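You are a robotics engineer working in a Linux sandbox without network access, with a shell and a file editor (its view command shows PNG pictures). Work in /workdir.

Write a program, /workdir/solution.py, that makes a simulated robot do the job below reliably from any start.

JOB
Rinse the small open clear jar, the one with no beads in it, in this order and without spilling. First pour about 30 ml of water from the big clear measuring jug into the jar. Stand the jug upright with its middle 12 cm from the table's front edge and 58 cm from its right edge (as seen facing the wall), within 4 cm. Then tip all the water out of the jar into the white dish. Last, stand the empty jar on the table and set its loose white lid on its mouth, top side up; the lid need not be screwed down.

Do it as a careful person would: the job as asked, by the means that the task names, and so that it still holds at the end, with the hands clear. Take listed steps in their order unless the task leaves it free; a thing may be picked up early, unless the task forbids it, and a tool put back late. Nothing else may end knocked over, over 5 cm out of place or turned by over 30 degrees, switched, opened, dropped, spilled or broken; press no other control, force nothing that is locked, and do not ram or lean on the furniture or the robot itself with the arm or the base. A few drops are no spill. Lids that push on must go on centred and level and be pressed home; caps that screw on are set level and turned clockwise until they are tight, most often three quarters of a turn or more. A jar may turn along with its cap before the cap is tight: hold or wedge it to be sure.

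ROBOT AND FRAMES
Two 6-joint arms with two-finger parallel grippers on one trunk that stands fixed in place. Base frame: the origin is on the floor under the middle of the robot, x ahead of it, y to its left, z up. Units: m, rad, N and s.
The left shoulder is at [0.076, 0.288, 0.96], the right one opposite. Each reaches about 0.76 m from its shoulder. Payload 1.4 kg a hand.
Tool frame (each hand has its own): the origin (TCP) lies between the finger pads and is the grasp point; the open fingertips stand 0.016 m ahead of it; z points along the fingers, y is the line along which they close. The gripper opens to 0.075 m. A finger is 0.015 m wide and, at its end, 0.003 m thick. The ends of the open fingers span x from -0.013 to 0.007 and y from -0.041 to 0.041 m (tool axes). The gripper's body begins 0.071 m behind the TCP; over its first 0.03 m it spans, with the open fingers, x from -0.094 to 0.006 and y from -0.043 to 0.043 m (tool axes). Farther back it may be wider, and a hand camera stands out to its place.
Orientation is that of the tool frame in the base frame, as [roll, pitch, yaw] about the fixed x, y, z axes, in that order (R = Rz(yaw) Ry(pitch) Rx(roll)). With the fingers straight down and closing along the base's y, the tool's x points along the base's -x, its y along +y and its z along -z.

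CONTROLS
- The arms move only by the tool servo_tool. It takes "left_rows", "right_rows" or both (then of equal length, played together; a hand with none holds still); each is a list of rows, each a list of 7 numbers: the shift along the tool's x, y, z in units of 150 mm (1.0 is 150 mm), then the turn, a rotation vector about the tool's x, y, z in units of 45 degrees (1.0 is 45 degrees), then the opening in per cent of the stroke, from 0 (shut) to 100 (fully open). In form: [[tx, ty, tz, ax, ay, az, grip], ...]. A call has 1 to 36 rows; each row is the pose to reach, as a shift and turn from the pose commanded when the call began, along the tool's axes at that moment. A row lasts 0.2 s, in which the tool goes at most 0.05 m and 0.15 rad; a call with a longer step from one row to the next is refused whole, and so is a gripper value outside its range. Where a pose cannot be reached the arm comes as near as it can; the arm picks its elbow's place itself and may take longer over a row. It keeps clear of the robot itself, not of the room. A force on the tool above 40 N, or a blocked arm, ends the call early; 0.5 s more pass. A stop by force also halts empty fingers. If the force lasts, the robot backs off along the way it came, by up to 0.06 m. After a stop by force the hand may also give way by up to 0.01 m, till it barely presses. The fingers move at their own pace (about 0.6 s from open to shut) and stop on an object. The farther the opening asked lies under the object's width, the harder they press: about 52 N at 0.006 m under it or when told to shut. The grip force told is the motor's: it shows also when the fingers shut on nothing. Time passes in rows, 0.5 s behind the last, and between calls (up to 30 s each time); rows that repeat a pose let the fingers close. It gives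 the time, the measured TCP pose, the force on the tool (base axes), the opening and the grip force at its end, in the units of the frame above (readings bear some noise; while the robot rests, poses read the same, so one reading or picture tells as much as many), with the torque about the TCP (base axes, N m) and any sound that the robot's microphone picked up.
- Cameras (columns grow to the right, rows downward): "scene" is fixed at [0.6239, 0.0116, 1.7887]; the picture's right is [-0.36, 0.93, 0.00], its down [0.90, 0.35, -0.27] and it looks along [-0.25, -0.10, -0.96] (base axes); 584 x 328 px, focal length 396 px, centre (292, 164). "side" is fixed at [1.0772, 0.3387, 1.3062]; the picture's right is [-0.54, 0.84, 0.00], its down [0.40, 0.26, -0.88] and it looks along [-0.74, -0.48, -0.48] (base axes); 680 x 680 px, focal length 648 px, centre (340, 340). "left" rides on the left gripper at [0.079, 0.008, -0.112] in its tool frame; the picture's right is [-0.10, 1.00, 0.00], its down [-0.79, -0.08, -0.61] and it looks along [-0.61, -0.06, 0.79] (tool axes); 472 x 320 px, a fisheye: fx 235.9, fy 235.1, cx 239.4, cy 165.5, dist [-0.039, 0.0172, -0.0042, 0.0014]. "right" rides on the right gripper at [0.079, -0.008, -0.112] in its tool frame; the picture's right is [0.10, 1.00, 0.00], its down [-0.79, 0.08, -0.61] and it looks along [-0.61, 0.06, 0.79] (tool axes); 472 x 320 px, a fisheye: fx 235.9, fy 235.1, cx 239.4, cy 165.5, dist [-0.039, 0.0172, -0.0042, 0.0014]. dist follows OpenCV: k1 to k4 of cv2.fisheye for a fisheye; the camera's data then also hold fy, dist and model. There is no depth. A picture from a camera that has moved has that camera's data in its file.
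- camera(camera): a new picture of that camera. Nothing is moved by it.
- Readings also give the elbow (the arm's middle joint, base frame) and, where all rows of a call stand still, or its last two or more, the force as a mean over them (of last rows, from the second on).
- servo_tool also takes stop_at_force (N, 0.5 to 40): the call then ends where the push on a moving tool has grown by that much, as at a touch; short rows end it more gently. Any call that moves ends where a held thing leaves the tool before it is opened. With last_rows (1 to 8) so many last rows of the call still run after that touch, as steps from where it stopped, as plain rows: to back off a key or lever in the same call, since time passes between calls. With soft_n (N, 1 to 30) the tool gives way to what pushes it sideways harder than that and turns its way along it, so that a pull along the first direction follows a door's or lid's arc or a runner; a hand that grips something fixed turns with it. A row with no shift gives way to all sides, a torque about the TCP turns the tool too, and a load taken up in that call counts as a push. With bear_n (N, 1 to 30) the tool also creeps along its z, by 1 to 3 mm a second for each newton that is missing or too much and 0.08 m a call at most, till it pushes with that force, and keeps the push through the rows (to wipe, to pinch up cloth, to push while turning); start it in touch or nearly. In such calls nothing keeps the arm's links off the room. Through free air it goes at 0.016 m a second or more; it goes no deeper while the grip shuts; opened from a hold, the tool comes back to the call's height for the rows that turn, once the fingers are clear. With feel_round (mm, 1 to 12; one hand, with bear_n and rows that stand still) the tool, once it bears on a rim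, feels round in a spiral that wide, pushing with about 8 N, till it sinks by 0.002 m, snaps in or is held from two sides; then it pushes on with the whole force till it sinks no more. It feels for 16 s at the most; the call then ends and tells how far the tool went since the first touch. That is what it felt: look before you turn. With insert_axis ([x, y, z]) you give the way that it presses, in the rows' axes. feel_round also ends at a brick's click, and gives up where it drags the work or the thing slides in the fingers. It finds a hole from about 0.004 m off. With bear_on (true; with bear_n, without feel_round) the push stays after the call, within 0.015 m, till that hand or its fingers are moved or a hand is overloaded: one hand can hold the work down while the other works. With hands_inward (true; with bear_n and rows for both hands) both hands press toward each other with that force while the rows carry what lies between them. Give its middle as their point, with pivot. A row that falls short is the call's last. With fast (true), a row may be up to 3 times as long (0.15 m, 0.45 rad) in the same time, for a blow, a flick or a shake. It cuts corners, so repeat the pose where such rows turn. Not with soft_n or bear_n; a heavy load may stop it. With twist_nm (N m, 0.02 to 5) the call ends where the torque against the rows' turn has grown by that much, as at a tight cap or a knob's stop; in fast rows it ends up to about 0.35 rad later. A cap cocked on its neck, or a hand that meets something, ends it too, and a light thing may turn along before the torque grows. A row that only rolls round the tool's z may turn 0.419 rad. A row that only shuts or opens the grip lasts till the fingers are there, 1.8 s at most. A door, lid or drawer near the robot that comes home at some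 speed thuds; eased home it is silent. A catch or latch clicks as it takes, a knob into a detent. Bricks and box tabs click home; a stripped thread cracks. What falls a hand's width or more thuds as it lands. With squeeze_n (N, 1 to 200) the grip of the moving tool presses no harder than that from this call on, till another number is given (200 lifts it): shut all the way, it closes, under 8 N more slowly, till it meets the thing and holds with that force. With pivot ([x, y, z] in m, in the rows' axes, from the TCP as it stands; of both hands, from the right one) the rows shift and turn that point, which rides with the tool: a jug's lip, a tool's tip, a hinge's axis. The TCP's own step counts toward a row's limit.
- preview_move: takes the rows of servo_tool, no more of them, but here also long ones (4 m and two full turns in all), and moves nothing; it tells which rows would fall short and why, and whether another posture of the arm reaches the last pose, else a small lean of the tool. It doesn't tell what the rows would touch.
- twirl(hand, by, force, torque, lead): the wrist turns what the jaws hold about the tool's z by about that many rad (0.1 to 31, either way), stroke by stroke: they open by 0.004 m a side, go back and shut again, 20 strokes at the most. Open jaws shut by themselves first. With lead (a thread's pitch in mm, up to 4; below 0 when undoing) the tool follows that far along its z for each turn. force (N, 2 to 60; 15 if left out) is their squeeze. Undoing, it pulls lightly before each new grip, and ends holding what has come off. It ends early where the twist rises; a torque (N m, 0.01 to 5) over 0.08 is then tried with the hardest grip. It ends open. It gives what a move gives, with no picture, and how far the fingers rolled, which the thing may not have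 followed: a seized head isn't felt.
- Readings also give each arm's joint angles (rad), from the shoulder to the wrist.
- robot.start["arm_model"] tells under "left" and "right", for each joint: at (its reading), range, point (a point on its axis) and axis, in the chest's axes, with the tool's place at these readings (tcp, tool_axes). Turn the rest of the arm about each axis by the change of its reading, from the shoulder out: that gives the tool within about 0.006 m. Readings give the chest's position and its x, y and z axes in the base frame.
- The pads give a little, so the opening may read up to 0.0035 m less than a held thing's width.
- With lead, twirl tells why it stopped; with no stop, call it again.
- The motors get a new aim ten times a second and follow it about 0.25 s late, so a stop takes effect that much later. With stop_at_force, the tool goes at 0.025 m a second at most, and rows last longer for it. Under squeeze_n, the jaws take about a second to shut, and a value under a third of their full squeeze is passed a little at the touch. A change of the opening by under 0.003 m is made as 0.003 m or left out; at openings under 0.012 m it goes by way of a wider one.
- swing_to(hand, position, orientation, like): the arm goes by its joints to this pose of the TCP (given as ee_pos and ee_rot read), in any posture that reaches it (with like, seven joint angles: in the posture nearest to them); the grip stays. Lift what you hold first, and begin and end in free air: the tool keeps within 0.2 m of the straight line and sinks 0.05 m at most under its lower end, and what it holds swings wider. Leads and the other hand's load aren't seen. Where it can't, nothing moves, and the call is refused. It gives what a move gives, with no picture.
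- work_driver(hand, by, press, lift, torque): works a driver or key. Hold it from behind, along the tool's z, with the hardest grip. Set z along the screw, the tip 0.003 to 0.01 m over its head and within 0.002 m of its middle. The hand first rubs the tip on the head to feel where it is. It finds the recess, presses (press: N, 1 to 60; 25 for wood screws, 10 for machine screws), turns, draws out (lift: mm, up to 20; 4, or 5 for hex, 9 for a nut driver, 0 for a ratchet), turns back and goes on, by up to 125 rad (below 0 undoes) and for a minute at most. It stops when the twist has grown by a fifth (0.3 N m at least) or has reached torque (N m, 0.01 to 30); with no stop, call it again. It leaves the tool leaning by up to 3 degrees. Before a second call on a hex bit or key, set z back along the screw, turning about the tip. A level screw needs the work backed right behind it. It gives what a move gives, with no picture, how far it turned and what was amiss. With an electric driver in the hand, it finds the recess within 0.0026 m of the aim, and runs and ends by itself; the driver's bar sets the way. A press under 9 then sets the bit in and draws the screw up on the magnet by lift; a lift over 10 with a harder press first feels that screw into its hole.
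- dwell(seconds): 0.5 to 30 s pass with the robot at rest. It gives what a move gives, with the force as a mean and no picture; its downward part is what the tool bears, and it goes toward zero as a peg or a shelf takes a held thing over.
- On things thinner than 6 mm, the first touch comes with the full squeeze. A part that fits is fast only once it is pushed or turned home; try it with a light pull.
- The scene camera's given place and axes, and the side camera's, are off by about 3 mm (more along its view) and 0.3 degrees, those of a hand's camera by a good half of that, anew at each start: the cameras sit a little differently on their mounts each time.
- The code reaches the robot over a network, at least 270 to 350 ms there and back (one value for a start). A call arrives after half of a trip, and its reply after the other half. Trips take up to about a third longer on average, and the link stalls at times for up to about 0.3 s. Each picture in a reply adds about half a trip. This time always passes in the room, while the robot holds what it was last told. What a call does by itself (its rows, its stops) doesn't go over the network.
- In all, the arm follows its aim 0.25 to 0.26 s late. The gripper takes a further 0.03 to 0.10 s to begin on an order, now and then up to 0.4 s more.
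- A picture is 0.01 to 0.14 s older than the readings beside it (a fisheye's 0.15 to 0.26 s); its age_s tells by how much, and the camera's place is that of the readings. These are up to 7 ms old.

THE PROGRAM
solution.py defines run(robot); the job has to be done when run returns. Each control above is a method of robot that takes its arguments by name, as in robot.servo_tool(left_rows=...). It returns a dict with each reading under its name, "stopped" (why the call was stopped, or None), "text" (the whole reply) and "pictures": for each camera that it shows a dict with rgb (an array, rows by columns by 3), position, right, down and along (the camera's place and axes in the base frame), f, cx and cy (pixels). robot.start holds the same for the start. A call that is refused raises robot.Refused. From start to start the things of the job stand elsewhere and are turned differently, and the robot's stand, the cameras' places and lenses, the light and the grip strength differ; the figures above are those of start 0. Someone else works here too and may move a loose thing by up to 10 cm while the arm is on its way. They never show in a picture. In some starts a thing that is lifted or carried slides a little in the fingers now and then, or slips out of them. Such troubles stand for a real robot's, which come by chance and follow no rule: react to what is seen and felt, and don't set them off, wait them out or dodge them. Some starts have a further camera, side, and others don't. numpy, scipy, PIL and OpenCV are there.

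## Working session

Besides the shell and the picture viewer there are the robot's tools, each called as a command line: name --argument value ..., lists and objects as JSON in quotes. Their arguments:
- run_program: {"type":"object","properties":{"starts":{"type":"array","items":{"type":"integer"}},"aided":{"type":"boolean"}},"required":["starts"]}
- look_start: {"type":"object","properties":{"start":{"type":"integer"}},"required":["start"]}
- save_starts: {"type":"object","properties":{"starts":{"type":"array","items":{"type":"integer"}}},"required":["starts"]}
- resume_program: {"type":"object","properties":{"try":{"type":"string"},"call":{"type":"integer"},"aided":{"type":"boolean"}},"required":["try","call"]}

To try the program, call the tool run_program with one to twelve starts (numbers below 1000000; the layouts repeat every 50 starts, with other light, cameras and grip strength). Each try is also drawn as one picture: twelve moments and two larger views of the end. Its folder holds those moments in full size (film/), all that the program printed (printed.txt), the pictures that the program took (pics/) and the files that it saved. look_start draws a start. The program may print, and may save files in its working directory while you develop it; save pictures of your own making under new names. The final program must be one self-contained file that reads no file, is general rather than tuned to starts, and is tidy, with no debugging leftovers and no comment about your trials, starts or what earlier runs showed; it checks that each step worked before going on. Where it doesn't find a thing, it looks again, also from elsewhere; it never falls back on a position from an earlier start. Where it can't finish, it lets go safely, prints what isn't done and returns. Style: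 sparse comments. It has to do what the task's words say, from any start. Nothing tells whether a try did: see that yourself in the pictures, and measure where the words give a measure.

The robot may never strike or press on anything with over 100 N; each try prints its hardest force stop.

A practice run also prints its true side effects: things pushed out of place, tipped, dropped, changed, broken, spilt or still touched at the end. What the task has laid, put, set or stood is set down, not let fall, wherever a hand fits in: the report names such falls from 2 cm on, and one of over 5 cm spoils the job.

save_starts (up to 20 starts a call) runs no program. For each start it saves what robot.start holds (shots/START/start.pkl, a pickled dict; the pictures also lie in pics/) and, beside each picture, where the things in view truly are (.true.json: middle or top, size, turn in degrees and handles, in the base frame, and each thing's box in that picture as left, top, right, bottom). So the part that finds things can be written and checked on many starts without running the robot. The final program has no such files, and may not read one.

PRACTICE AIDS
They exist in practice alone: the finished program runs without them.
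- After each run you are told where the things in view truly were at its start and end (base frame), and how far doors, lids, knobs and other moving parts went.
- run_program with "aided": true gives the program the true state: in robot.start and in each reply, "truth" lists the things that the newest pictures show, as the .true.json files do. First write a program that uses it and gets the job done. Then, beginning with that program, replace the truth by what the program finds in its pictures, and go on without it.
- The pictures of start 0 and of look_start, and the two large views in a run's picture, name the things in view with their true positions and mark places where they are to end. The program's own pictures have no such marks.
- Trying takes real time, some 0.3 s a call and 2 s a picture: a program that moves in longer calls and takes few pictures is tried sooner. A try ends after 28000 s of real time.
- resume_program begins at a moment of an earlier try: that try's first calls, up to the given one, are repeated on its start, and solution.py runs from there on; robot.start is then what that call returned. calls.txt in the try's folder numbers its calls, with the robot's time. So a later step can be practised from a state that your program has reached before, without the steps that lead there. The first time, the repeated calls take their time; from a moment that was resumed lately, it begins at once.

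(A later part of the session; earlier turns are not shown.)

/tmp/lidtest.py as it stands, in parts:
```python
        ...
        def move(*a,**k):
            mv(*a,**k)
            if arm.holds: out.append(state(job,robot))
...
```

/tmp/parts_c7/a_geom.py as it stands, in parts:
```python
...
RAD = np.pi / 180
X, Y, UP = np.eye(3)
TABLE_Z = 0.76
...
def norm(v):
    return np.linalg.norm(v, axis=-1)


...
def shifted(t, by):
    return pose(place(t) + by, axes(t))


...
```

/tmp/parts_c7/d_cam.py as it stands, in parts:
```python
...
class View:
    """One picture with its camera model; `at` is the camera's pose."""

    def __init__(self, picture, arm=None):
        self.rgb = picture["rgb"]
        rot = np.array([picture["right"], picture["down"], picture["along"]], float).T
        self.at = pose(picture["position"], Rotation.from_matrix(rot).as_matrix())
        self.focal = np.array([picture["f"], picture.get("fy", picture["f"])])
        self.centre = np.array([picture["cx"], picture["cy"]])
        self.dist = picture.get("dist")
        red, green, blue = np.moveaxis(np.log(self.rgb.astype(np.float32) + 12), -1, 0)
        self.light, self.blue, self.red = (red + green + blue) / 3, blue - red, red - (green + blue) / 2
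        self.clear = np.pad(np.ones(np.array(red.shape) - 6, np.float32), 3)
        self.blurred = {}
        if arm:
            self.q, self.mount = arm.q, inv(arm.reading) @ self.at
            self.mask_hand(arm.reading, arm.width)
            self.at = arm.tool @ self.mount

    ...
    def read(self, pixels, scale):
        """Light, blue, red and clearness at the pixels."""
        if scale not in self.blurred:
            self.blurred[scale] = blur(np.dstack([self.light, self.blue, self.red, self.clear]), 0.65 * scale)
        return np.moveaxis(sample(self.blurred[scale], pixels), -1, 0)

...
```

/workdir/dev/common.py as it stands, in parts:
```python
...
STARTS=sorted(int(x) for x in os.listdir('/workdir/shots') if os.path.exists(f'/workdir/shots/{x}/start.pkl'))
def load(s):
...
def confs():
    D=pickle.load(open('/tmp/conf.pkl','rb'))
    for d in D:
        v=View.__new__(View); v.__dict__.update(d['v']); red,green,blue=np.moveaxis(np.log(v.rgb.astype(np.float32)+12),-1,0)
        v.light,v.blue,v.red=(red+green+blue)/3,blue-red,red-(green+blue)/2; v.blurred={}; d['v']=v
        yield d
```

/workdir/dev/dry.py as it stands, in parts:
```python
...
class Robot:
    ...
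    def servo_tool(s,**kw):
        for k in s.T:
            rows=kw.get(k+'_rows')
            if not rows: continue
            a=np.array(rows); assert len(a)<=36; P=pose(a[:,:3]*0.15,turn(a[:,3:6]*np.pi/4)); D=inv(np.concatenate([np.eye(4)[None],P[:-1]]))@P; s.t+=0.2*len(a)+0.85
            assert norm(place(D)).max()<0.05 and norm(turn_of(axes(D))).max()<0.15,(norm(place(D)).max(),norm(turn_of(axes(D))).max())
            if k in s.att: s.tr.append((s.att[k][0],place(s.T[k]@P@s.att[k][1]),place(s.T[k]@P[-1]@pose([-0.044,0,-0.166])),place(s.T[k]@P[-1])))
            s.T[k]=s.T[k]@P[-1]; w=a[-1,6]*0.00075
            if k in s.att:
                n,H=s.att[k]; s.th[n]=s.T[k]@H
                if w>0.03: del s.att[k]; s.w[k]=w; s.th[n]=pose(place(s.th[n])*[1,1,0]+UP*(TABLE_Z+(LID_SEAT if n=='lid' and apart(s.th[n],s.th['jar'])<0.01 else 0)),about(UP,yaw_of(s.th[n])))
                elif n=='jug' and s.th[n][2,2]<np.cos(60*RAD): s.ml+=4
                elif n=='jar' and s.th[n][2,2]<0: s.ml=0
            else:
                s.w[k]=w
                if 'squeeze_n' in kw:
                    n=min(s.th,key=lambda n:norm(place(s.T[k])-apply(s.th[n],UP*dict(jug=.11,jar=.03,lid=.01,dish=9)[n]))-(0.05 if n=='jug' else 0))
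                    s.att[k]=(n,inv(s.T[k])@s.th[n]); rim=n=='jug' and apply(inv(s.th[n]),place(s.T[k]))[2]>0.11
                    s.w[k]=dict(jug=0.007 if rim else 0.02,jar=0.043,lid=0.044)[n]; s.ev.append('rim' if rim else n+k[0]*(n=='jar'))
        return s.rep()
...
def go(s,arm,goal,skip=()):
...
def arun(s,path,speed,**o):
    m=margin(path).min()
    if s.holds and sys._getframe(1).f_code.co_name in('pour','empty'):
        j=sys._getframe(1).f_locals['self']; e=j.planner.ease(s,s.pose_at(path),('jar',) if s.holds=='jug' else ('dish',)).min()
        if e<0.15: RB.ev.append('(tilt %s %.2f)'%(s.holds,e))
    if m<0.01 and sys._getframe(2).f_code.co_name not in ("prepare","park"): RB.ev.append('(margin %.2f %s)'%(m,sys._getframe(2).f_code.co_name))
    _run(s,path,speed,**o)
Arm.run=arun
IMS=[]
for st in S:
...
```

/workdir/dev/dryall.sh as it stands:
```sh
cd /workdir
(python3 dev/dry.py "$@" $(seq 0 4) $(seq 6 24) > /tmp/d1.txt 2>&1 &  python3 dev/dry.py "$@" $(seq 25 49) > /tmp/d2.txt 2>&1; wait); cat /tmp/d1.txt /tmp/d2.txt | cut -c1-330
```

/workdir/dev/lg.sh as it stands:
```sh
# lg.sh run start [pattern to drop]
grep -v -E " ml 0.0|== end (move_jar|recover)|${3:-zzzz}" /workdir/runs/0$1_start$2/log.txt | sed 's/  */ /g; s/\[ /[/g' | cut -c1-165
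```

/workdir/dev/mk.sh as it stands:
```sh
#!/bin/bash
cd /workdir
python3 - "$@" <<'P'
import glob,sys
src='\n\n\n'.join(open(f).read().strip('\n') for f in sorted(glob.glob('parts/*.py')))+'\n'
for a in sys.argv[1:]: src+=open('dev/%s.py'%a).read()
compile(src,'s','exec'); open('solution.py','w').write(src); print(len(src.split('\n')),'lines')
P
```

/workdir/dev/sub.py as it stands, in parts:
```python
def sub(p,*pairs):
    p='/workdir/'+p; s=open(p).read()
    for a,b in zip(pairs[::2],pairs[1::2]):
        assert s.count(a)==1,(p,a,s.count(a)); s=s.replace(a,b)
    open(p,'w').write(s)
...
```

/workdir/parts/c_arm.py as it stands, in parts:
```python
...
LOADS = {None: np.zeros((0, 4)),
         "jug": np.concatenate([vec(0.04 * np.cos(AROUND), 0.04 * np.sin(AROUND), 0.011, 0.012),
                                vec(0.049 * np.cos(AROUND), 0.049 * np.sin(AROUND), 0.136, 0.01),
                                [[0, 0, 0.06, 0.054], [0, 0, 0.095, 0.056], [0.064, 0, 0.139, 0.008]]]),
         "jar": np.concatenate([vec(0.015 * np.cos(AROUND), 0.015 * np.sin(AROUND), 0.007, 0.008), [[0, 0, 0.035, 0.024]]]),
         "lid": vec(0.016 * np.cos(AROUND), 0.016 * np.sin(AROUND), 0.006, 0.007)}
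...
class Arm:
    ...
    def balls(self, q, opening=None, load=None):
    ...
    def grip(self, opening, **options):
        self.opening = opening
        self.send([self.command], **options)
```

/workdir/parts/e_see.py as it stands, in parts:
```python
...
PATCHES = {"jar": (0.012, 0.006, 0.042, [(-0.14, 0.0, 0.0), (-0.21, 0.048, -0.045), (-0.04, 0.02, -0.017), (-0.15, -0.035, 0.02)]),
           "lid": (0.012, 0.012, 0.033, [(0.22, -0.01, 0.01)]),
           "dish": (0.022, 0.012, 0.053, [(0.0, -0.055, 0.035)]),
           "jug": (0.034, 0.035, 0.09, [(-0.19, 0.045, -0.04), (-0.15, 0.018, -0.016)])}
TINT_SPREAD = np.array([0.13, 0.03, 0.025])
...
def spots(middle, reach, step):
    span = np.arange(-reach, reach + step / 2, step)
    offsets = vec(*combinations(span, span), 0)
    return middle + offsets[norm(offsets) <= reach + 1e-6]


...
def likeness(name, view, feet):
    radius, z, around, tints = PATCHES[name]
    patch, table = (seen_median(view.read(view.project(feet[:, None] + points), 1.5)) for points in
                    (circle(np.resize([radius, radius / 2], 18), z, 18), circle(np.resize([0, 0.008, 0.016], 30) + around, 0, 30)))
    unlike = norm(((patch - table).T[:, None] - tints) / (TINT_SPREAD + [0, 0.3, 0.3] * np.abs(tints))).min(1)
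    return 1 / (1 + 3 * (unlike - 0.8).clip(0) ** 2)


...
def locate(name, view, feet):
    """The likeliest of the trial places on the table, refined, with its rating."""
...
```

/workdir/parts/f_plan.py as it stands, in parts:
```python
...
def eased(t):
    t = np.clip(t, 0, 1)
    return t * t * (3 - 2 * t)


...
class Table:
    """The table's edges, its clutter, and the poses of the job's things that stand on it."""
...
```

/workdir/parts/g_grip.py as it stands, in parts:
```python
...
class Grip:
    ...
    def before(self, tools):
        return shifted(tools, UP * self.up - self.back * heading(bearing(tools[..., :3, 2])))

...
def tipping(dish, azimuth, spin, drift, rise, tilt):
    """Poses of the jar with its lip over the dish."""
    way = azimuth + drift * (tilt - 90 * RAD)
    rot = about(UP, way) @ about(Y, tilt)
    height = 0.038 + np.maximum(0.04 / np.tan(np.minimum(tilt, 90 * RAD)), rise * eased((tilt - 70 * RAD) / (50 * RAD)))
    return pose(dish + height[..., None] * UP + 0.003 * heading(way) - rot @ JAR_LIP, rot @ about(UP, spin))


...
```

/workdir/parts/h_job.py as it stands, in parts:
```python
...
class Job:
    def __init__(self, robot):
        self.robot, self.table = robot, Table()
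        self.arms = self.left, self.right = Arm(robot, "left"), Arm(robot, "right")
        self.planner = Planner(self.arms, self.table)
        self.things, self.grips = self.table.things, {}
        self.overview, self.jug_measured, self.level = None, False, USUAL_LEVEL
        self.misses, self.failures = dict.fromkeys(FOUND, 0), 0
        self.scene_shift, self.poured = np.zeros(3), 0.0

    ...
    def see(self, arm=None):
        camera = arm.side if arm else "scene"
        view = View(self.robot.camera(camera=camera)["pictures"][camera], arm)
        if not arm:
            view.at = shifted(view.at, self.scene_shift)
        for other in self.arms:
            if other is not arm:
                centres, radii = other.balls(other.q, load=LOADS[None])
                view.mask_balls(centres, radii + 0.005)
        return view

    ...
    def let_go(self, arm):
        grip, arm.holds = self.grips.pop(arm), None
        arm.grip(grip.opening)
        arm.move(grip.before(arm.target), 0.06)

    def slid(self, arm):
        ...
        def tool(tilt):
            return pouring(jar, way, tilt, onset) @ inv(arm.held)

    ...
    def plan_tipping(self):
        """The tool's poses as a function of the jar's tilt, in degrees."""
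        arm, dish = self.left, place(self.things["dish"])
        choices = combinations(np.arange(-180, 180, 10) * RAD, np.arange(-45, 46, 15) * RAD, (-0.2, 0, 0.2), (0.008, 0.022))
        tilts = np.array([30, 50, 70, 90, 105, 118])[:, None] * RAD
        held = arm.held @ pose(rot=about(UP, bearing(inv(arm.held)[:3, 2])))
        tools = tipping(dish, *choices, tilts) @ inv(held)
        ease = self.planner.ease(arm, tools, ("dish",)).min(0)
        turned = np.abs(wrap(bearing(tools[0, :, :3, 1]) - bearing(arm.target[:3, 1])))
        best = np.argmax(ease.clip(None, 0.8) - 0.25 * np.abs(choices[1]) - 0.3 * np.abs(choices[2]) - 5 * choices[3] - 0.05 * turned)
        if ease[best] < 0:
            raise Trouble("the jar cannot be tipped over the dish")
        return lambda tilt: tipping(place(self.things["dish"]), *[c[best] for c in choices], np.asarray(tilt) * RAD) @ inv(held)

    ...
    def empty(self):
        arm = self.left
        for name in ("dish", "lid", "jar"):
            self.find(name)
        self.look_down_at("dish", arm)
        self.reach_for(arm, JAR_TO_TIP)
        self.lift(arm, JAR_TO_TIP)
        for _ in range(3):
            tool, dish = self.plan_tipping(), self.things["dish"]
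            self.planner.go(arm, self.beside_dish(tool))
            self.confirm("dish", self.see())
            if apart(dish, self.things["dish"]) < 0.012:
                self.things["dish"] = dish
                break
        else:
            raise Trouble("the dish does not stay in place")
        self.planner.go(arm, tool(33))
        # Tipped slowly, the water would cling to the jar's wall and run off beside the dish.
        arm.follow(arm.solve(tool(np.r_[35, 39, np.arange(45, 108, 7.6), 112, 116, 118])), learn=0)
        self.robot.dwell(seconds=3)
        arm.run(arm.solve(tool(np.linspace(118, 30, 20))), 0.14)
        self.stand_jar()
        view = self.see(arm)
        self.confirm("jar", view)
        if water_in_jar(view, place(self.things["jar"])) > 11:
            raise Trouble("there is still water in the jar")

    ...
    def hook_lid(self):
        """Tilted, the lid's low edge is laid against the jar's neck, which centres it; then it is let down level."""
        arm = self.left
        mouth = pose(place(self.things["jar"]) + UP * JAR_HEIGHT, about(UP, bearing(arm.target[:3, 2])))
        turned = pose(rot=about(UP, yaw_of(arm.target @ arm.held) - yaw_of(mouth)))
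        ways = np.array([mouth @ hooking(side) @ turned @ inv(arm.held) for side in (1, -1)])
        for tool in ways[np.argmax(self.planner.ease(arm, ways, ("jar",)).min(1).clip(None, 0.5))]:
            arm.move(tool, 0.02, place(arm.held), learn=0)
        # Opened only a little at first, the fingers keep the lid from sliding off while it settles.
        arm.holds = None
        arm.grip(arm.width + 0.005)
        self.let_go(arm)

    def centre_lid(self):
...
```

```bash
cd /workdir; cat dev/surv.py; python3 - <<'E'
exec(open('dev/sub.py').read())
sub('parts/h_job.py','''        grip, arm.holds = self.grips.pop(arm), None
        arm.grip(grip.opening)
        arm.move(grip.before(arm.target), 0.06)
''','''        arm.holds = None
        arm.grip(self.grips[arm].opening)
        arm.move(self.grips.pop(arm).before(arm.target), 0.06)
''','''(-0.2, 0, 0.2), (0.008, 0.022))''','''(-0.2, 0, 0.2), (0.008, 0.018, 0.028))''',
'''        ease = self.planner.ease(arm, tools, ("dish",)).min(0)
''','''        over_table = self.planner.ease(arm, shifted(tools, -0.018 * UP), ("dish",))
        ease = np.minimum(over_table, self.planner.ease(arm, tools, load=LOADS[None]) + 0.2).min(0)
''')
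sub('parts/g_grip.py','eased((tilt - 70 * RAD) / (50 * RAD))','eased((tilt - 75 * RAD) / (45 * RAD))')
sub('parts/e_see.py','[(0.0, -0.055, 0.035)]','[(0.0, -0.055, 0.035), (-0.12, -0.005, -0.01)]')
E
cat > /tmp/t.py <<'E'
exec(open('/workdir/dev/common.py').read())
out=[]
for s in STARTS:
    d,T=load(s); v=View(d['pictures']['scene']); tb=T['work table']['top']; t=Table(); t.front=tb[0]-.4
    feet=t.spots(.003); c=np.array(T['sorting dish']['centre'])
    f,sc=locate('dish',v,feet); f2,sc2=locate('dish',v,feet[norm((feet-c)[:,:2])>.04])
    out.append('%d:%.2f/%.2f%s'%(s,sc,sc2,'' if norm((f-c)[:2])<.015 else ' WRONG %s'%(f-tb).round(2)))
print(' '.join(out))
E
python3 /tmp/t.py
```

```text
exec(open('dev/common.py').read())
R={}; done=set()
for d in sorted(glob.glob('runs/0*'))[::-1]:
    run=int(d[5:8]); s=int(d.split('start')[1])
    if run<24 or not os.path.exists(d+'/log.txt') or s in done: continue
    L=pickle.load(open(d+'/log.pkl','rb'))
    if 'truth' not in L[0][2] or L[0][0]!='start' or len(L)<16 or L[14][0]!='camera': continue
    done.add(s); v=logview(L,14); t=Table(); t.front=tr(L[0][2],'work table')['top'][0]-.4
    for n in NAMES:
        p=place(true_at(L,14,n)); feet=t.spots(.003); f,sc=locate(n,v,spots(p,.02,.003)); g,o=locate(n,v,feet[norm(feet-p)>.05])
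        R.setdefault(n,[]).append((round(sc,2),round(o,2) if norm(g-p)>.025 else 0,s))
for n,r in R.items(): print(n,len(r),sorted(r,key=lambda x:x[0]-x[1])[:4],'min',sorted(x[0] for x in r)[:4],'max other',sorted(x[1] for x in r)[-4:])
0:0.56/0.17 1:0.55/0.23 2:0.41/0.24 3:0.54/0.27 4:0.51/0.27 6:0.32/0.23 7:0.63/0.20 8:0.55/0.27 9:0.22/0.22 WRONG [-0.24  0.45  0.  ] 10:0.55/0.36 11:0.54/0.22 12:0.64/0.36 13:0.60/0.19 14:0.40/0.24 15:0.58/0.18 16:0.58/0.25 17:0.40/0.19 18:0.45/0.19 19:0.47/0.24 20:0.57/0.27 21:0.58/0.21 22:0.65/0.17 23:0.46/0.25 24:0.59/0.20 25:0.59/0.22 26:0.49/0.29 27:0.55/0.25 28:0.59/0.26 29:0.41/0.27 30:0.60/0.19 31:0.49/0.24 32:0.58/0.26 33:0.52/0.28 34:0.44/0.30 35:0.59/0.22 36:0.44/0.24 37:0.35/0.29 38:0.42/0.23 39:0.52/0.19 40:0.50/0.24 41:0.26/0.24 42:0.60/0.28 43:0.59/0.21 44:0.46/0.23 45:0.58/0.21 46:0.25/0.21 47:0.32/0.26 48:0.58/0.23 49:0.62/0.29
```

```bash
cd /workdir; python3 - <<'E'
exec(open('dev/sub.py').read())
sub('parts/e_see.py','[(0.0, -0.055, 0.035), (-0.12, -0.005, -0.01)]),','''[(0.0, -0.055, 0.035)]),
           "used dish": (0.022, 0.012, 0.053, [(0.0, -0.055, 0.035), (-0.06, -0.03, 0.012), (-0.12, -0.005, -0.01)]),''',
'radius, z, around, tints = PATCHES[name]','radius, z, around, tints = PATCHES["used dish" if name == "dish" and view.dish_used else name]')
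sub('parts/d_cam.py','''    def __init__(self, picture, arm=None):
        self.rgb = picture["rgb"]
''','''    def __init__(self, picture, arm=None, dish_used=False):
        self.rgb, self.dish_used = picture["rgb"], dish_used
''')
sub('parts/h_job.py','["pictures"][camera], arm)','["pictures"][camera], arm, self.dish_used)',
'self.scene_shift, self.poured = np.zeros(3), 0.0','self.scene_shift, self.poured, self.dish_used = np.zeros(3), 0.0, False',
'''        self.planner.go(arm, tool(33))
''','''        self.planner.go(arm, tool(33))
        self.dish_used = True
''')
sub('dev/common.py','v.blurred={}; d','v.blurred={}; v.dish_used=False; d')
sub('dev/dry.py',"        if e<0.15: RB.ev.append('(tilt %s %.2f)'%(s.holds,e))\n","""        if e<0.15: RB.ev.append('(tilt %s %.2f)'%(s.holds,e))
        if s.holds=='jar':
            c,r=s.balls(path); low=(c[...,2]-r).min()-TABLE_Z
            if low<0.014: RB.ev.append('(low %.0f)'%(low*1e3))
""","elif n=='jar' and s.th[n][2,2]<0: s.ml=0","elif n=='jar' and s.th[n][2,2]<0: s.ml=0")
E
export OMP_NUM_THREADS=1; bash dev/dryall.sh
```

```text
0 lRJlc; 1 Jlc; 2 RJlc; 3 RJlc; 4 lRJlc; 6 t315 p46 cpu5 jarl rim jug jarl (high jar 38) lid []
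7 lRJlc; 8 RJlc; 9 t321 p46 cpu6 jarl rim jug jarl (high jar 36) lid []
10 t320 p46 cpu5 jarl rim jug jarl (high jar 54) lid []
11 lRJlc; 12 RJlc; 13 RJlc; 14 Jlc; 15 t242 p43 cpu3 jug jarl (high jar 41) lid []
16 lRJlc; 17 lRJlc; 18 lJlc; 19 RJlc; 20 t293 p46 cpu5 rim jug jarl (high jar 47) lid []
21 RJlc; 22 lJlc; 23 RJlc; 24 lRJlc; 25 lRJlc; 26 lJlc; 27 Jlc; 28 lRJlc; 29 RJlc; 30 lRJlc; 31 Jlc; 32 lJlc; 33 lRJlc; 34 RJlc; 35 lRJlc; 36 lJlc; 37 lJlc; 38 t288 p46 cpu5 rim jug jarl (high jar 45) lid []
39 lRJlc; 40 Jlc; 41 RJlc; 42 lJlc; 43 t241 p42 cpu3 jug jarl (low 14) lid []
44 Jlc; 45 lRJlc; 46 t326 p46 cpu6 jarl rim jug jarl (high jar 37) lid []
47 t298 p46 cpu6 rim jug jarl (high jar 33) lid []
48 rRRJlc; 49 RJlc; 
```

```bash
cd /workdir; bash dev/mk.sh hooks
```

```text
1605 lines
```

run_program --starts '[27,28,29,30,31,32,33,34,35,36]' --aided true

```text
start 27: the program ran to its end; ended at 341 s after 152 calls; force stops 0; side effects: none; picture: runs/034_start27/film.png
truly, at the start (base frame, m): water jug middle [0.479, -0.207, 0.832], turned 167.0 degrees; spare bead jar middle [0.351, 0.097, 0.789], turned -172.0 degrees; work table top [0.7, 0.1, 0.76], turned -90.0 degrees; sorting dish middle [0.526, 0.381, 0.772], turned -86.0 degrees; jar lid middle [0.4, 0.2, 0.766], turned -90.0 degrees; sponge middle [0.63, -0.43, 0.776]; brass bangle middle [0.67, -0.32, 0.762], turned -90.0 degrees; steel bangle middle [0.7, -0.235, 0.762], turned -90.0 degrees; round-nose pliers handle middle [0.582, -0.005, 0.766], turned to -0.0 degrees (shut 0.0, open 15.0); round-nose pliers middle [0.607, -0.001, 0.766], turned -90.0 degrees
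truly, at the end (base frame, m): water jug middle [0.414, -0.069, 0.832], turned -99.0 degrees; spare bead jar middle [0.439, 0.282, 0.789], turned 145.0 degrees; work table top [0.7, 0.1, 0.76], turned -90.0 degrees; sorting dish middle [0.526, 0.381, 0.772], turned -86.0 degrees; jar lid middle [0.439, 0.282, 0.818], turned -89.0 degrees
truly, parts that move: round-nose pliers handle turns from 0 (shut) to 15 (open) degrees: -0 at the start, -0 to -0 on the way, -0 at the end; cleaner start key slides from 0 (shut) to 2 (open) mm: -0 at the start, -0 to -0 on the way, -0 at the end; bead drop turns from -125 (shut) to 125 (open) degrees: -101.1 at the start, -101.1 to -101.1 on the way, -101.1 at the end; bead drop turns from -125 (shut) to 125 (open) degrees: -67.2 at the start, -67.2 to -67.2 on the way, -67.2 at the end; bead drop turns from -125 (shut) to 125 (open) degrees: -101.1 at the start, -101.1 to -101.1 on the way, -101.1 at the end; bead drop turns from -125 (shut) to 125 (open) degrees: 101 at the start, 101 to 101 on the way, 101 at the end; kitchen scale tare button slides from 0 (shut) to 2 (open) mm: -0 at the start, -0 to -0 on the way, -0 at the end
About 27 ml are in the jar.
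Done.

start 28: the program ran to its end; ended at 405 s after 168 calls; force stops 0; side effects: spilled 5 ml or g; something was spilt; picture: runs/034_start28/film.png
truly, at the start (base frame, m): water jug middle [0.55, -0.252, 0.832], turned 6.0 degrees; spare bead jar middle [0.492, 0.115, 0.789], turned 175.0 degrees; work table top [0.7, 0.05, 0.76], turned -90.0 degrees; sorting dish middle [0.533, 0.21, 0.772], turned -71.0 degrees; jar lid middle [0.4, 0.15, 0.766], turned -90.0 degrees; brass bangle middle [0.67, -0.37, 0.762], turned -90.0 degrees; sponge middle [0.63, -0.48, 0.776]; steel bangle middle [0.7, -0.285, 0.762], turned -90.0 degrees; round-nose pliers handle middle [0.582, -0.055, 0.766], turned to -0.0 degrees (shut 0.0, open 15.0); round-nose pliers middle [0.607, -0.051, 0.766], turned -90.0 degrees; gift box lid middle [0.82, -0.31, 0.781], turned -90.0 degrees; gift box middle [0.82, -0.31, 0.773], turned -90.0 degrees
truly, at the end (base frame, m): water jug middle [0.423, -0.118, 0.832], turned -122.0 degrees; spare bead jar middle [0.403, 0.071, 0.789], turned 101.0 degrees; work table top [0.7, 0.05, 0.76], turned -90.0 degrees; sorting dish middle [0.533, 0.21, 0.772], turned -71.0 degrees; jar lid middle [0.403, 0.071, 0.818], turned -87.0 degrees
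truly, parts that move: round-nose pliers handle turns from 0 (shut) to 15 (open) degrees: -0 at the start, -0 to -0 on the way, -0 at the end; kitchen scale tare button slides from 0 (shut) to 2 (open) mm: -0 at the start, -0 to -0 on the way, -0 at the end; cleaner time key slides from 0 (shut) to 2 (open) mm: -0 at the start, -0 to -0 on the way, -0 at the end; cleaner start key slides from 0 (shut) to 2 (open) mm: -0 at the start, -0 to -0 on the way, -0 at the end; cleaner lid turns from 0 (shut) to 100 (open) degrees: -0 at the start, -0 to -0 on the way, -0 at the end; bead drop turns from -125 (shut) to 125 (open) degrees: -101.1 at the start, -101.1 to -101.1 on the way, -101.1 at the end; flat-nose pliers handle turns from 0 (shut) to 24 (open) degrees: -0 at the start, -0 to -0 on the way, -0 at the end; bead drop turns from -125 (shut) to 125 (open) degrees: -101.1 at the start, -101.1 to -101.1 on the way, -101.1 at the end
About 31 ml are in the jar.
Done.

start 29: the program ran to its end; ended at 417 s after 187 calls; force stops 0; side effects: spilled 10 ml or g; something was spilt; picture: runs/034_start29/film.png
truly, at the start (base frame, m): water jug middle [0.391, -0.311, 0.832], turned 68.0 degrees; spare bead jar middle [0.377, 0.014, 0.789], turned -159.0 degrees; work table top [0.7, 0.0, 0.76], turned -90.0 degrees; sorting dish middle [0.555, 0.232, 0.772], turned 7.0 degrees; jar lid middle [0.4, 0.1, 0.766], turned -90.0 degrees; sorting dish middle [0.63, 0.33, 0.772], turned -90.0 degrees; round-nose pliers handle middle [0.582, -0.105, 0.766], turned to -0.0 degrees (shut 0.0, open 15.0); round-nose pliers middle [0.607, -0.102, 0.766], turned -90.0 degrees
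truly, at the end (base frame, m): water jug middle [0.425, -0.157, 0.832], turned -110.0 degrees; spare bead jar middle [0.441, 0.034, 0.789], turned 151.0 degrees; work table top [0.7, 0.0, 0.76], turned -90.0 degrees; sorting dish middle [0.555, 0.232, 0.772], turned 7.0 degrees; jar lid middle [0.441, 0.034, 0.818], turned -89.0 degrees; kitchen scale tare button middle [0.574, 0.565, 0.779], slid to -0.0 (shut 0.0, open 0.002)
truly, parts that move: round-nose pliers handle turns from 0 (shut) to 15 (open) degrees: -0 at the start, -0 to -0 on the way, -0 at the end; kitchen scale tare button slides from 0 (shut) to 2 (open) mm: -0 at the start, -0 to -0 on the way, -0 at the end; bead drop turns from -125 (shut) to 125 (open) degrees: -101.1 at the start, -101.1 to -101.1 on the way, -101.1 at the end; bead drop turns from -125 (shut) to 125 (open) degrees: -101.1 at the start, -101.1 to -101.1 on the way, -101.1 at the end; flat-nose pliers handle turns from 0 (shut) to 24 (open) degrees: -0 at the start, -0 to -0 on the way, -0 at the end; bead drop turns from -125 (shut) to 133 (open) degrees: 125.6 at the start, 125.6 to 125.6 on the way, 125.6 at the end
About 25 ml are in the jar.
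Done.

start 30: the program ran to its end; ended at 370 s after 164 calls; force stops 0; side effects: none; picture: runs/034_start30/film.png
truly, at the start (base frame, m): water jug middle [0.43, -0.245, 0.832], turned 167.0 degrees; spare bead jar middle [0.558, 0.101, 0.789], turned 38.0 degrees; work table top [0.7, 0.05, 0.76], turned -90.0 degrees; sorting dish middle [0.521, 0.278, 0.772], turned -172.0 degrees; jar lid middle [0.4, 0.15, 0.766], turned -90.0 degrees; sponge middle [0.63, -0.48, 0.776]; round-nose pliers handle middle [0.582, -0.055, 0.766], turned to -0.0 degrees (shut 0.0, open 15.0); brass bangle middle [0.67, -0.37, 0.762], turned -90.0 degrees; round-nose pliers middle [0.607, -0.051, 0.766], turned -90.0 degrees; steel bangle middle [0.7, -0.285, 0.762], turned -90.0 degrees
truly, at the end (base frame, m): water jug middle [0.419, -0.108, 0.832], turned -123.0 degrees; spare bead jar middle [0.386, 0.068, 0.789], turned -20.0 degrees; work table top [0.7, 0.05, 0.76], turned -90.0 degrees; sorting dish middle [0.521, 0.278, 0.772], turned -172.0 degrees; jar lid middle [0.386, 0.068, 0.818], turned -90.0 degrees
truly, parts that move: round-nose pliers handle turns from 0 (shut) to 15 (open) degrees: -0 at the start, -0 to -0 on the way, -0 at the end; kitchen scale tare button slides from 0 (shut) to 2 (open) mm: -0 at the start, -0 to -0 on the way, -0 at the end; flat-nose pliers handle turns from 0 (shut) to 24 (open) degrees: -0 at the start, -0 to -0 on the way, -0 at the end
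About 31 ml are in the jar.
Done.

start 31: the program ran to its end; ended at 320 s after 143 calls; force stops 0; side effects: spilled 6 ml or g; something was spilt; picture: runs/034_start31/film.png
truly, at the start (base frame, m): water jug middle [0.587, -0.171, 0.832], turned 176.0 degrees; spare bead jar middle [0.462, -0.03, 0.789], turned -57.0 degrees; work table top [0.8, 0.0, 0.76], turned -90.0 degrees; sorting dish middle [0.517, 0.202, 0.772], turned 137.0 degrees; jar lid middle [0.5, 0.1, 0.766], turned -90.0 degrees
truly, at the end (base frame, m): water jug middle [0.514, -0.174, 0.832], turned -108.0 degrees; spare bead jar middle [0.489, -0.009, 0.789], turned 14.0 degrees; work table top [0.8, 0.0, 0.76], turned -90.0 degrees; sorting dish middle [0.517, 0.202, 0.772], turned 137.0 degrees; jar lid middle [0.489, -0.009, 0.818], turned -102.0 degrees
truly, parts that move: round-nose pliers handle turns from 0 (shut) to 15 (open) degrees: -0 at the start, -0 to -0 on the way, -0 at the end; flat-nose pliers handle turns from 0 (shut) to 24 (open) degrees: -0 at the start, -0 to -0 on the way, -0 at the end; kitchen scale tare button slides from 0 (shut) to 2 (open) mm: -0 at the start, -0 to -0 on the way, -0 at the end
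About 33 ml are in the jar.
Done.

start 32: the program ran to its end; ended at 328 s after 145 calls; force stops 0; side effects: none; picture: runs/034_start32/film.png
truly, at the start (base frame, m): water jug middle [0.551, -0.283, 0.832], turned -146.0 degrees; spare bead jar middle [0.551, 0.045, 0.789], turned -27.0 degrees; work table top [0.75, 0.0, 0.76], turned -90.0 degrees; sorting dish middle [0.485, 0.18, 0.772], turned -96.0 degrees; jar lid middle [0.45, 0.1, 0.766], turned -90.0 degrees; sorting dish middle [0.68, 0.33, 0.772], turned -90.0 degrees; round-nose pliers handle middle [0.632, -0.105, 0.766], turned to -0.0 degrees (shut 0.0, open 15.0); round-nose pliers middle [0.657, -0.101, 0.766], turned -90.0 degrees; kitchen scale tare button middle [0.624, 0.565, 0.779], slid to -0.0 (shut 0.0, open 0.002); brass bangle middle [0.72, -0.42, 0.762], turned -90.0 degrees; steel bangle middle [0.75, -0.335, 0.762], turned -90.0 degrees; sponge middle [0.68, -0.53, 0.776]; sorting dish middle [0.76, 0.42, 0.772], turned -90.0 degrees; bead link middle [0.722, 0.063, 0.763], turned 66.0 degrees; bead link middle [0.778, 0.109, 0.763], turned 145.0 degrees
truly, at the end (base frame, m): water jug middle [0.469, -0.166, 0.832], turned -140.0 degrees; spare bead jar middle [0.531, 0.041, 0.789], turned -97.0 degrees; work table top [0.75, 0.0, 0.76], turned -90.0 degrees; sorting dish middle [0.485, 0.18, 0.772], turned -96.0 degrees; jar lid middle [0.531, 0.041, 0.818], turned -40.0 degrees
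truly, parts that move: round-nose pliers handle turns from 0 (shut) to 15 (open) degrees: -0 at the start, -0 to -0 on the way, -0 at the end; kitchen scale tare button slides from 0 (shut) to 2 (open) mm: -0 at the start, -0 to -0 on the way, -0 at the end; cleaner time key slides from 0 (shut) to 2 (open) mm: -0 at the start, -0 to -0 on the way, -0 at the end; cleaner start key slides from 0 (shut) to 2 (open) mm: -0 at the start, -0 to -0 on the way, -0 at the end; bead drop turns from -125 (shut) to 125 (open) degrees: -101.1 at the start, -101.1 to -101.1 on the way, -101.1 at the end; bead drop turns from -125 (shut) to 125 (open) degrees: 101 at the start, 101 to 101 on the way, 101 at the end; flat-nose pliers handle turns from 0 (shut) to 24 (open) degrees: -0 at the start, -0 to -0 on the way, -0 at the end; bead drop turns from -125 (shut) to 144 (open) degrees: 135.7 at the start, 135.7 to 135.7 on the way, 135.7 at the end
About 27 ml are in the jar.
Done.

start 33: the program ran to its end; ended at 413 s after 173 calls; force stops 0; side effects: none; picture: runs/034_start33/film.png
truly, at the start (base frame, m): water jug middle [0.609, -0.173, 0.832], turned 90.0 degrees; spare bead jar middle [0.554, 0.085, 0.789], turned 57.0 degrees; work table top [0.8, 0.1, 0.76], turned -90.0 degrees; sorting dish middle [0.549, 0.294, 0.772], turned -148.0 degrees; jar lid middle [0.5, 0.2, 0.766], turned -90.0 degrees; sponge middle [0.73, -0.43, 0.776]; brass bangle middle [0.77, -0.32, 0.762], turned -90.0 degrees; steel bangle middle [0.8, -0.235, 0.762], turned -90.0 degrees; round-nose pliers handle middle [0.682, -0.005, 0.766], turned to -0.0 degrees (shut 0.0, open 15.0); round-nose pliers middle [0.707, -0.001, 0.766], turned -90.0 degrees
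truly, at the end (base frame, m): water jug middle [0.521, -0.069, 0.832], turned -98.0 degrees; spare bead jar middle [0.539, 0.116, 0.789], turned 137.0 degrees; work table top [0.8, 0.1, 0.76], turned -90.0 degrees; sorting dish middle [0.549, 0.294, 0.772], turned -148.0 degrees; jar lid middle [0.539, 0.116, 0.818], turned -92.0 degrees
truly, parts that move: round-nose pliers handle turns from 0 (shut) to 15 (open) degrees: -0 at the start, -0 to -0 on the way, -0 at the end; bead drop turns from -125 (shut) to 125 (open) degrees: -101.1 at the start, -101.1 to -101.1 on the way, -101.1 at the end; flat-nose pliers handle turns from 0 (shut) to 24 (open) degrees: -0 at the start, -0 to -0 on the way, -0 at the end
About 32 ml are in the jar.
Done.

start 34: the program ran to its end; ended at 530 s after 222 calls; force stops 0; side effects: none; picture: runs/034_start34/film.png
truly, at the start (base frame, m): water jug middle [0.513, -0.283, 0.832], turned 42.0 degrees; spare bead jar middle [0.472, 0.046, 0.789], turned 179.0 degrees; work table top [0.7, 0.0, 0.76], turned -90.0 degrees; sorting dish middle [0.457, 0.205, 0.772], turned -25.0 degrees; jar lid middle [0.4, 0.1, 0.766], turned -90.0 degrees; sponge middle [0.63, -0.53, 0.776]
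truly, at the end (base frame, m): water jug middle [0.42, -0.18, 0.832], turned -121.0 degrees; spare bead jar middle [0.502, 0.104, 0.789], turned -114.0 degrees; work table top [0.7, 0.0, 0.76], turned -90.0 degrees; sorting dish middle [0.457, 0.205, 0.772], turned -25.0 degrees; jar lid middle [0.502, 0.104, 0.818], turned -99.0 degrees; kitchen scale tare button middle [0.574, 0.565, 0.779], slid to -0.0 (shut 0.0, open 0.002)
truly, parts that move: kitchen scale tare button slides from 0 (shut) to 2 (open) mm: -0 at the start, -0 to -0 on the way, -0 at the end; bead drop turns from -125 (shut) to 125 (open) degrees: -101.1 at the start, -101.1 to -101.1 on the way, -101.1 at the end; round-nose pliers handle turns from 0 (shut) to 15 (open) degrees: -0 at the start, -0 to -0 on the way, -0 at the end; flat-nose pliers handle turns from 0 (shut) to 24 (open) degrees: -0 at the start, -0 to -0 on the way, -0 at the end; bead drop turns from -125 (shut) to 144 (open) degrees: 135.7 at the start, 135.7 to 135.7 on the way, 135.7 at the end; bead drop turns from -125 (shut) to 125 (open) degrees: -101.1 at the start, -101.1 to -101.1 on the way, -101.1 at the end; bead drop turns from -125 (shut) to 125 (open) degrees: -67.2 at the start, -67.2 to -67.2 on the way, -67.2 at the end
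While pouring 30 ml into the jar: the right arm stopped: stopped in row 29 (right hand): the arm was blocked; the commanded pose is now the measured one.
While standing the jug: the jug is not where it was.
While emptying the jar into the dish: the left arm stopped: stopped in row 8 (left hand): the held thing left the tool; the commanded pose is now the measured one.
While setting the lid on the jar: the jar is not where it was.
Done.

start 35: the program ran to its end; ended at 387 s after 168 calls; force stops 0; side effects: none; picture: runs/034_start35/film.png
truly, at the start (base frame, m): water jug middle [0.569, -0.258, 0.832], turned -107.0 degrees; spare bead jar middle [0.635, 0.066, 0.789], turned -84.0 degrees; work table top [0.8, 0.05, 0.76], turned -90.0 degrees; sorting dish middle [0.505, 0.251, 0.772], turned 20.0 degrees; jar lid middle [0.5, 0.15, 0.766], turned -90.0 degrees; sponge middle [0.73, -0.48, 0.776]; round-nose pliers handle middle [0.682, -0.055, 0.766], turned to -0.0 degrees (shut 0.0, open 15.0); brass bangle middle [0.77, -0.37, 0.762], turned -90.0 degrees; round-nose pliers middle [0.707, -0.051, 0.766], turned -90.0 degrees; steel bangle middle [0.8, -0.285, 0.762], turned -90.0 degrees
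truly, at the end (base frame, m): water jug middle [0.515, -0.111, 0.832], turned -152.0 degrees; spare bead jar middle [0.5, 0.059, 0.789], turned 17.0 degrees; work table top [0.8, 0.05, 0.76], turned -90.0 degrees; sorting dish middle [0.505, 0.251, 0.772], turned 20.0 degrees; jar lid middle [0.5, 0.059, 0.818], turned -89.0 degrees
truly, parts that move: round-nose pliers handle turns from 0 (shut) to 15 (open) degrees: -0 at the start, -0 to -0 on the way, -0 at the end; flat-nose pliers handle turns from 0 (shut) to 24 (open) degrees: -0 at the start, -0 to -0 on the way, -0 at the end; kitchen scale tare button slides from 0 (shut) to 2 (open) mm: -0 at the start, -0 to -0 on the way, -0 at the end
About 27 ml are in the jar.
Done.

start 36: the program ran to its end; ended at 322 s after 140 calls; force stops 0; side effects: none; picture: runs/034_start36/film.png
truly, at the start (base frame, m): water jug middle [0.546, -0.255, 0.832], turned -171.0 degrees; spare bead jar middle [0.52, 0.043, 0.789], turned 114.0 degrees; work table top [0.7, 0.05, 0.76], turned -90.0 degrees; sorting dish middle [0.504, 0.343, 0.772], turned -132.0 degrees; jar lid middle [0.4, 0.15, 0.766], turned -90.0 degrees; brass bangle middle [0.67, -0.37, 0.762], turned -90.0 degrees; sponge middle [0.63, -0.48, 0.776]; steel bangle middle [0.7, -0.285, 0.762], turned -90.0 degrees; round-nose pliers handle middle [0.582, -0.055, 0.766], turned to -0.0 degrees (shut 0.0, open 15.0); round-nose pliers middle [0.607, -0.051, 0.766], turned -90.0 degrees; gift box lid middle [0.82, -0.31, 0.781], turned -90.0 degrees; gift box middle [0.82, -0.31, 0.773], turned -90.0 degrees
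truly, at the end (base frame, m): water jug middle [0.412, -0.113, 0.832], turned -122.0 degrees; spare bead jar middle [0.453, 0.231, 0.789], turned 69.0 degrees; work table top [0.7, 0.05, 0.76], turned -90.0 degrees; sorting dish middle [0.504, 0.343, 0.772], turned -132.0 degrees; jar lid middle [0.453, 0.231, 0.818], turned -90.0 degrees
truly, parts that move: round-nose pliers handle turns from 0 (shut) to 15 (open) degrees: -0 at the start, -0 to -0 on the way, -0 at the end; cleaner lid turns from 0 (shut) to 100 (open) degrees: -0 at the start, -0 to -0 on the way, -0 at the end; cleaner time key slides from 0 (shut) to 2 (open) mm: -0 at the start, -0 to -0 on the way, -0 at the end; cleaner start key slides from 0 (shut) to 2 (open) mm: -0 at the start, -0 to -0 on the way, -0 at the end; bead drop turns from -125 (shut) to 125 (open) degrees: -101.1 at the start, -101.1 to -101.1 on the way, -101.1 at the end; bead drop turns from -125 (shut) to 125 (open) degrees: -101.1 at the start, -101.1 to -101.1 on the way, -101.1 at the end; bead drop turns from -125 (shut) to 125 (open) degrees: 101 at the start, 101 to 101 on the way, 101 at the end; bead drop turns from -125 (shut) to 125 (open) degrees: -67.2 at the start, -67.2 to -67.2 on the way, -67.2 at the end
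About 28 ml are in the jar.
Done.
```

```bash
cd /workdir; cat dev/pud.py; for s in 28 29 31; do echo "-- $s"; bash dev/lg.sh 34 $s "confirm\|reach\|survey\|lid" | sed -n '/watch_jar/,/end empty/p' | grep -v "confirm\|reach\|lid"; done; python3 dev/pud.py 34_28 34_29 34_31
```

```text
exec(open('/workdir/dev/common.py').read())
ims=[]
for a in sys.argv[1:]:
    run,s=map(int,a.split('_')); L=runlog(run,s); I=cams(L,'pour')
    if not I: continue
    I=[i for i in I if i>max(j for j in cams(L,'watch_jug') if j<I[-1])]
    v0,v=logview(L,I[0]),logview(L,I[-1]); c=v.project(place(v.nt['things']['jar'])+.03*UP).astype(int); c=np.clip(c,60,[412,260]); sl=np.s_[c[1]-55:c[1]+55,c[0]-60:c[0]+60]
    d=blur((v.blue-v.red-.3*v.light)-(v0.blue-v0.red-.3*v0.light),1.); d-=np.median(d)
    t=a
    if 'truth' in L[0][2]:
        i=I[-3]; T=true_at(L,i,'jug'); A=v.arms['right']; t+=' %s'%((apply(T,JUG_LIP)-place(true_at(L,i,'jar')))@about(UP,bearing((A.tool@A.held)[:3,1])-np.pi/2)*1e3).round().astype(int)
    im=np.hstack([big((255*(v.rgb[sl]/255.)**.8).astype('u1'),1.55)[::-1,::-1],big(np.dstack([(100+d[sl]*1000).clip(0,255).astype('u1')]*3),1.55)[::-1,::-1]])
    ims.append(label(im.copy(),t))
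grid(ims,3)
-- 28
51 t156 watch_jar [-0.1 -2.2 -0.7]
57 t172 lift jug right w 0.0190 weight 5.7 track [4. -0.4 6.5]
60 t180 watch_jug [0.75, 0.75, 0.74, 0.73] tilt 16.3 true 14.9 lip err [-3.2 6.9 -1.8] true lip-jar [-29. -9.3 152.9]
61 t180 aside -6.0
63 t186 watch_jug [0.68, 0.72, 0.63, 0.68] tilt 36.6 true 33.0 lip err [1.2 2.7 -4.6] true lip-jar [-15.9 -6.5 131. ]
64 t186 aside 3.0
66 t191 watch_jug [0.64, 0.64, 0.67, 0.62] tilt 49.4 true 48.1 lip err [-7. 5.5 -0.5] true lip-jar [-4.7 -7.1 101.4]
67 t191 aside 0.0
69 t195 watch_jug [0.78, 0.78, 0.76, 0.76] tilt 58.9 true 57.9 lip err [-8. 6.7 0.9] true lip-jar [-1.1 -10.6 77.8]
70 t195 aside 0.0
98 t218 ml 7.3 tilt 64.8 goal 64.9 true 62.9 [2.5 -13.2 69.5]
100 t220 ml 13.2 tilt 64.8 goal 64.9 true 62.9 [2.5 -13.2 69.5]
102 t222 ml 15.2 tilt 64.8 goal 64.9 true 62.9 [2.5 -13.2 69.5]
104 t223 ml 18.2 tilt 65.0 goal 65.1 true 63.1 [3.7 -13.2 70. ]
106 t225 ml 20.1 tilt 65.0 goal 65.3 true 63.7 [3.3 -13.1 69.1]
108 t226 ml 21.1 tilt 65.3 goal 65.5 true 63.4 [3.5 -13.1 70.6]
110 t228 ml 25.7 tilt 65.9 goal 65.7 true 64.1 [2.9 -14.9 69.4]
113 t232 ml 30.7 tilt 61.2 goal 60.7 true 60.0 [0.9 -13.3 67.8]
114 t239 == end fill
122 t261 set_down [425. -106.8 760. ]
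125 t271 == end stand_jug
132 t290 lift jar left w 0.0441 weight 0.0 track [-1.9 1.2 -4.7]
142 t331 set_down [397. 60. 760.]
143 t331 == end empty
-- 29
55 t147 watch_jar [-3.7 -7.5 0.7]
61 t164 lift jug right w 0.0196 weight 5.6 track [1.3 -1.1 3. ]
65 t181 watch_jug [0.11, 0.81, 0.82, 0.82] tilt 29.9 true 28.4 lip err [-6.1 -3.8 2.8] true lip-jar [-43.9 -5.1 115.9]
66 t181 aside 1.0
68 t188 watch_jug [0.89, 0.88, 0.89, 0.88] tilt 35.9 true 33.2 lip err [0.9 -6.7 0.3] true lip-jar [-21.6 9.1 116.6]
69 t188 aside 1.0
71 t194 watch_jug [0.94, 0.94, 0.94, 0.92] tilt 53.2 true 51.0 lip err [-3.2 -5.4 1.3] true lip-jar [-12.3 2.2 82.8]
72 t194 aside 0.0
74 t197 watch_jug [0.88, 0.88, 0.86, 0.86] tilt 58.5 true 56.3 lip err [-3.8 -6.1 0.8] true lip-jar [-6.2 1.5 74.6]
75 t197 aside 0.0
113 t229 ml 17.2 tilt 66.4 goal 66.4 true 62.8 [2.4 -2.1 70.6]
116 t233 ml 8.9 tilt 61.7 goal 61.4 true 58.5 [0. -7.5 72.6]
119 t237 ml 9.6 tilt 65.8 goal 65.7 true 61.7 [1.5 -3.6 71.6]
121 t239 ml 9.6 tilt 66.0 goal 65.9 true 62.4 [1. -3.6 70.4]
123 t241 ml 9.6 tilt 66.3 goal 66.2 true 62.2 [2.1 -1.5 70.8]
125 t242 ml 9.6 tilt 66.6 goal 66.5 true 62.8 [2.6 -3. 70.6]
127 t244 ml 10.2 tilt 66.9 goal 66.8 true 63.3 [2.3 -3. 70.8]
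129 t245 ml 11.9 tilt 66.9 goal 67.1 true 63.3 [2.3 -3. 70.8]
131 t247 ml 13.5 tilt 67.3 goal 67.3 true 63.5 [2.1 -3. 71.5]
133 t248 ml 14.5 tilt 67.3 goal 67.5 true 63.5 [2.1 -3. 71.5]
135 t250 ml 20.8 tilt 67.8 goal 67.8 true 63.5 [3.1 -2.8 71.5]
138 t254 ml 25.4 tilt 63.0 goal 62.8 true 59.1 [0.9 -6.3 73.5]
139 t262 == end fill
147 t286 set_down [424.1 -155.4 760. ]
150 t295 == end stand_jug
157 t315 lift jar left w 0.0440 weight 0.0 track [-0.3 2.1 -2.8]
167 t356 set_down [437. 20. 760.]
168 t356 == end empty
-- 31
23 t63 watch_jar [4.3 1.9 1.4]
29 t81 lift jug right w 0.0199 weight 6.1 track [2.3 -0.3 2.2]
33 t93 watch_jug [0.87, 0.89, 0.88, 0.89] tilt 16.9 true 15.8 lip err [6.5 4.7 3.8] true lip-jar [-23. 2.4 149.4]
34 t93 aside -2.0
36 t99 watch_jug [0.87, 0.87, 0.86, 0.85] tilt 32.3 true 30.5 lip err [10.9 2.5 2.1] true lip-jar [-17.9 6.2 124.8]
37 t99 aside 0.0
39 t104 watch_jug [0.82, 0.82, 0.8, 0.81] tilt 48.8 true 47.2 lip err [10.5 2.1 1.6] true lip-jar [-9.1 5.3 93.1]
40 t104 aside 0.0
42 t108 watch_jug [0.82, 0.82, 0.8, 0.81] tilt 54.7 true 52.7 lip err [11.4 1. 1.6] true lip-jar [-2. 7. 79.4]
43 t108 aside 0.0
73 t133 ml 5.6 tilt 61.6 goal 61.5 true 59.7 [0.1 9.2 68.3]
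75 t135 ml 10.9 tilt 61.5 goal 61.5 true 60.6 [-0.6 9.2 66.6]
77 t136 ml 12.2 tilt 61.5 goal 61.6 true 60.6 [-0.5 8.2 66.6]
79 t138 ml 14.5 tilt 61.7 goal 61.8 true 60.0 [1. 8.3 68.8]
81 t140 ml 15.8 tilt 61.7 goal 62.0 true 60.6 [0.5 8.3 67.6]
83 t141 ml 17.8 tilt 62.3 goal 62.2 true 61.3 [0. 9.2 67.4]
85 t143 ml 20.8 tilt 62.3 goal 62.4 true 60.4 [1.7 9.4 70.1]
87 t145 ml 27.1 tilt 62.5 goal 62.6 true 61.3 [1.1 8.3 68.4]
90 t149 ml 32.7 tilt 57.8 goal 57.6 true 56.5 [-1.7 5.1 68.3]
91 t156 == end fill
99 t177 set_down [520.1 -165.4 760. ]
102 t186 == end stand_jug
109 t206 lift jar left w 0.0433 weight 0.0 track [-1.6 1. -7.1]
121 t256 set_down [493. 0. 760.]
122 t256 == end empty
```

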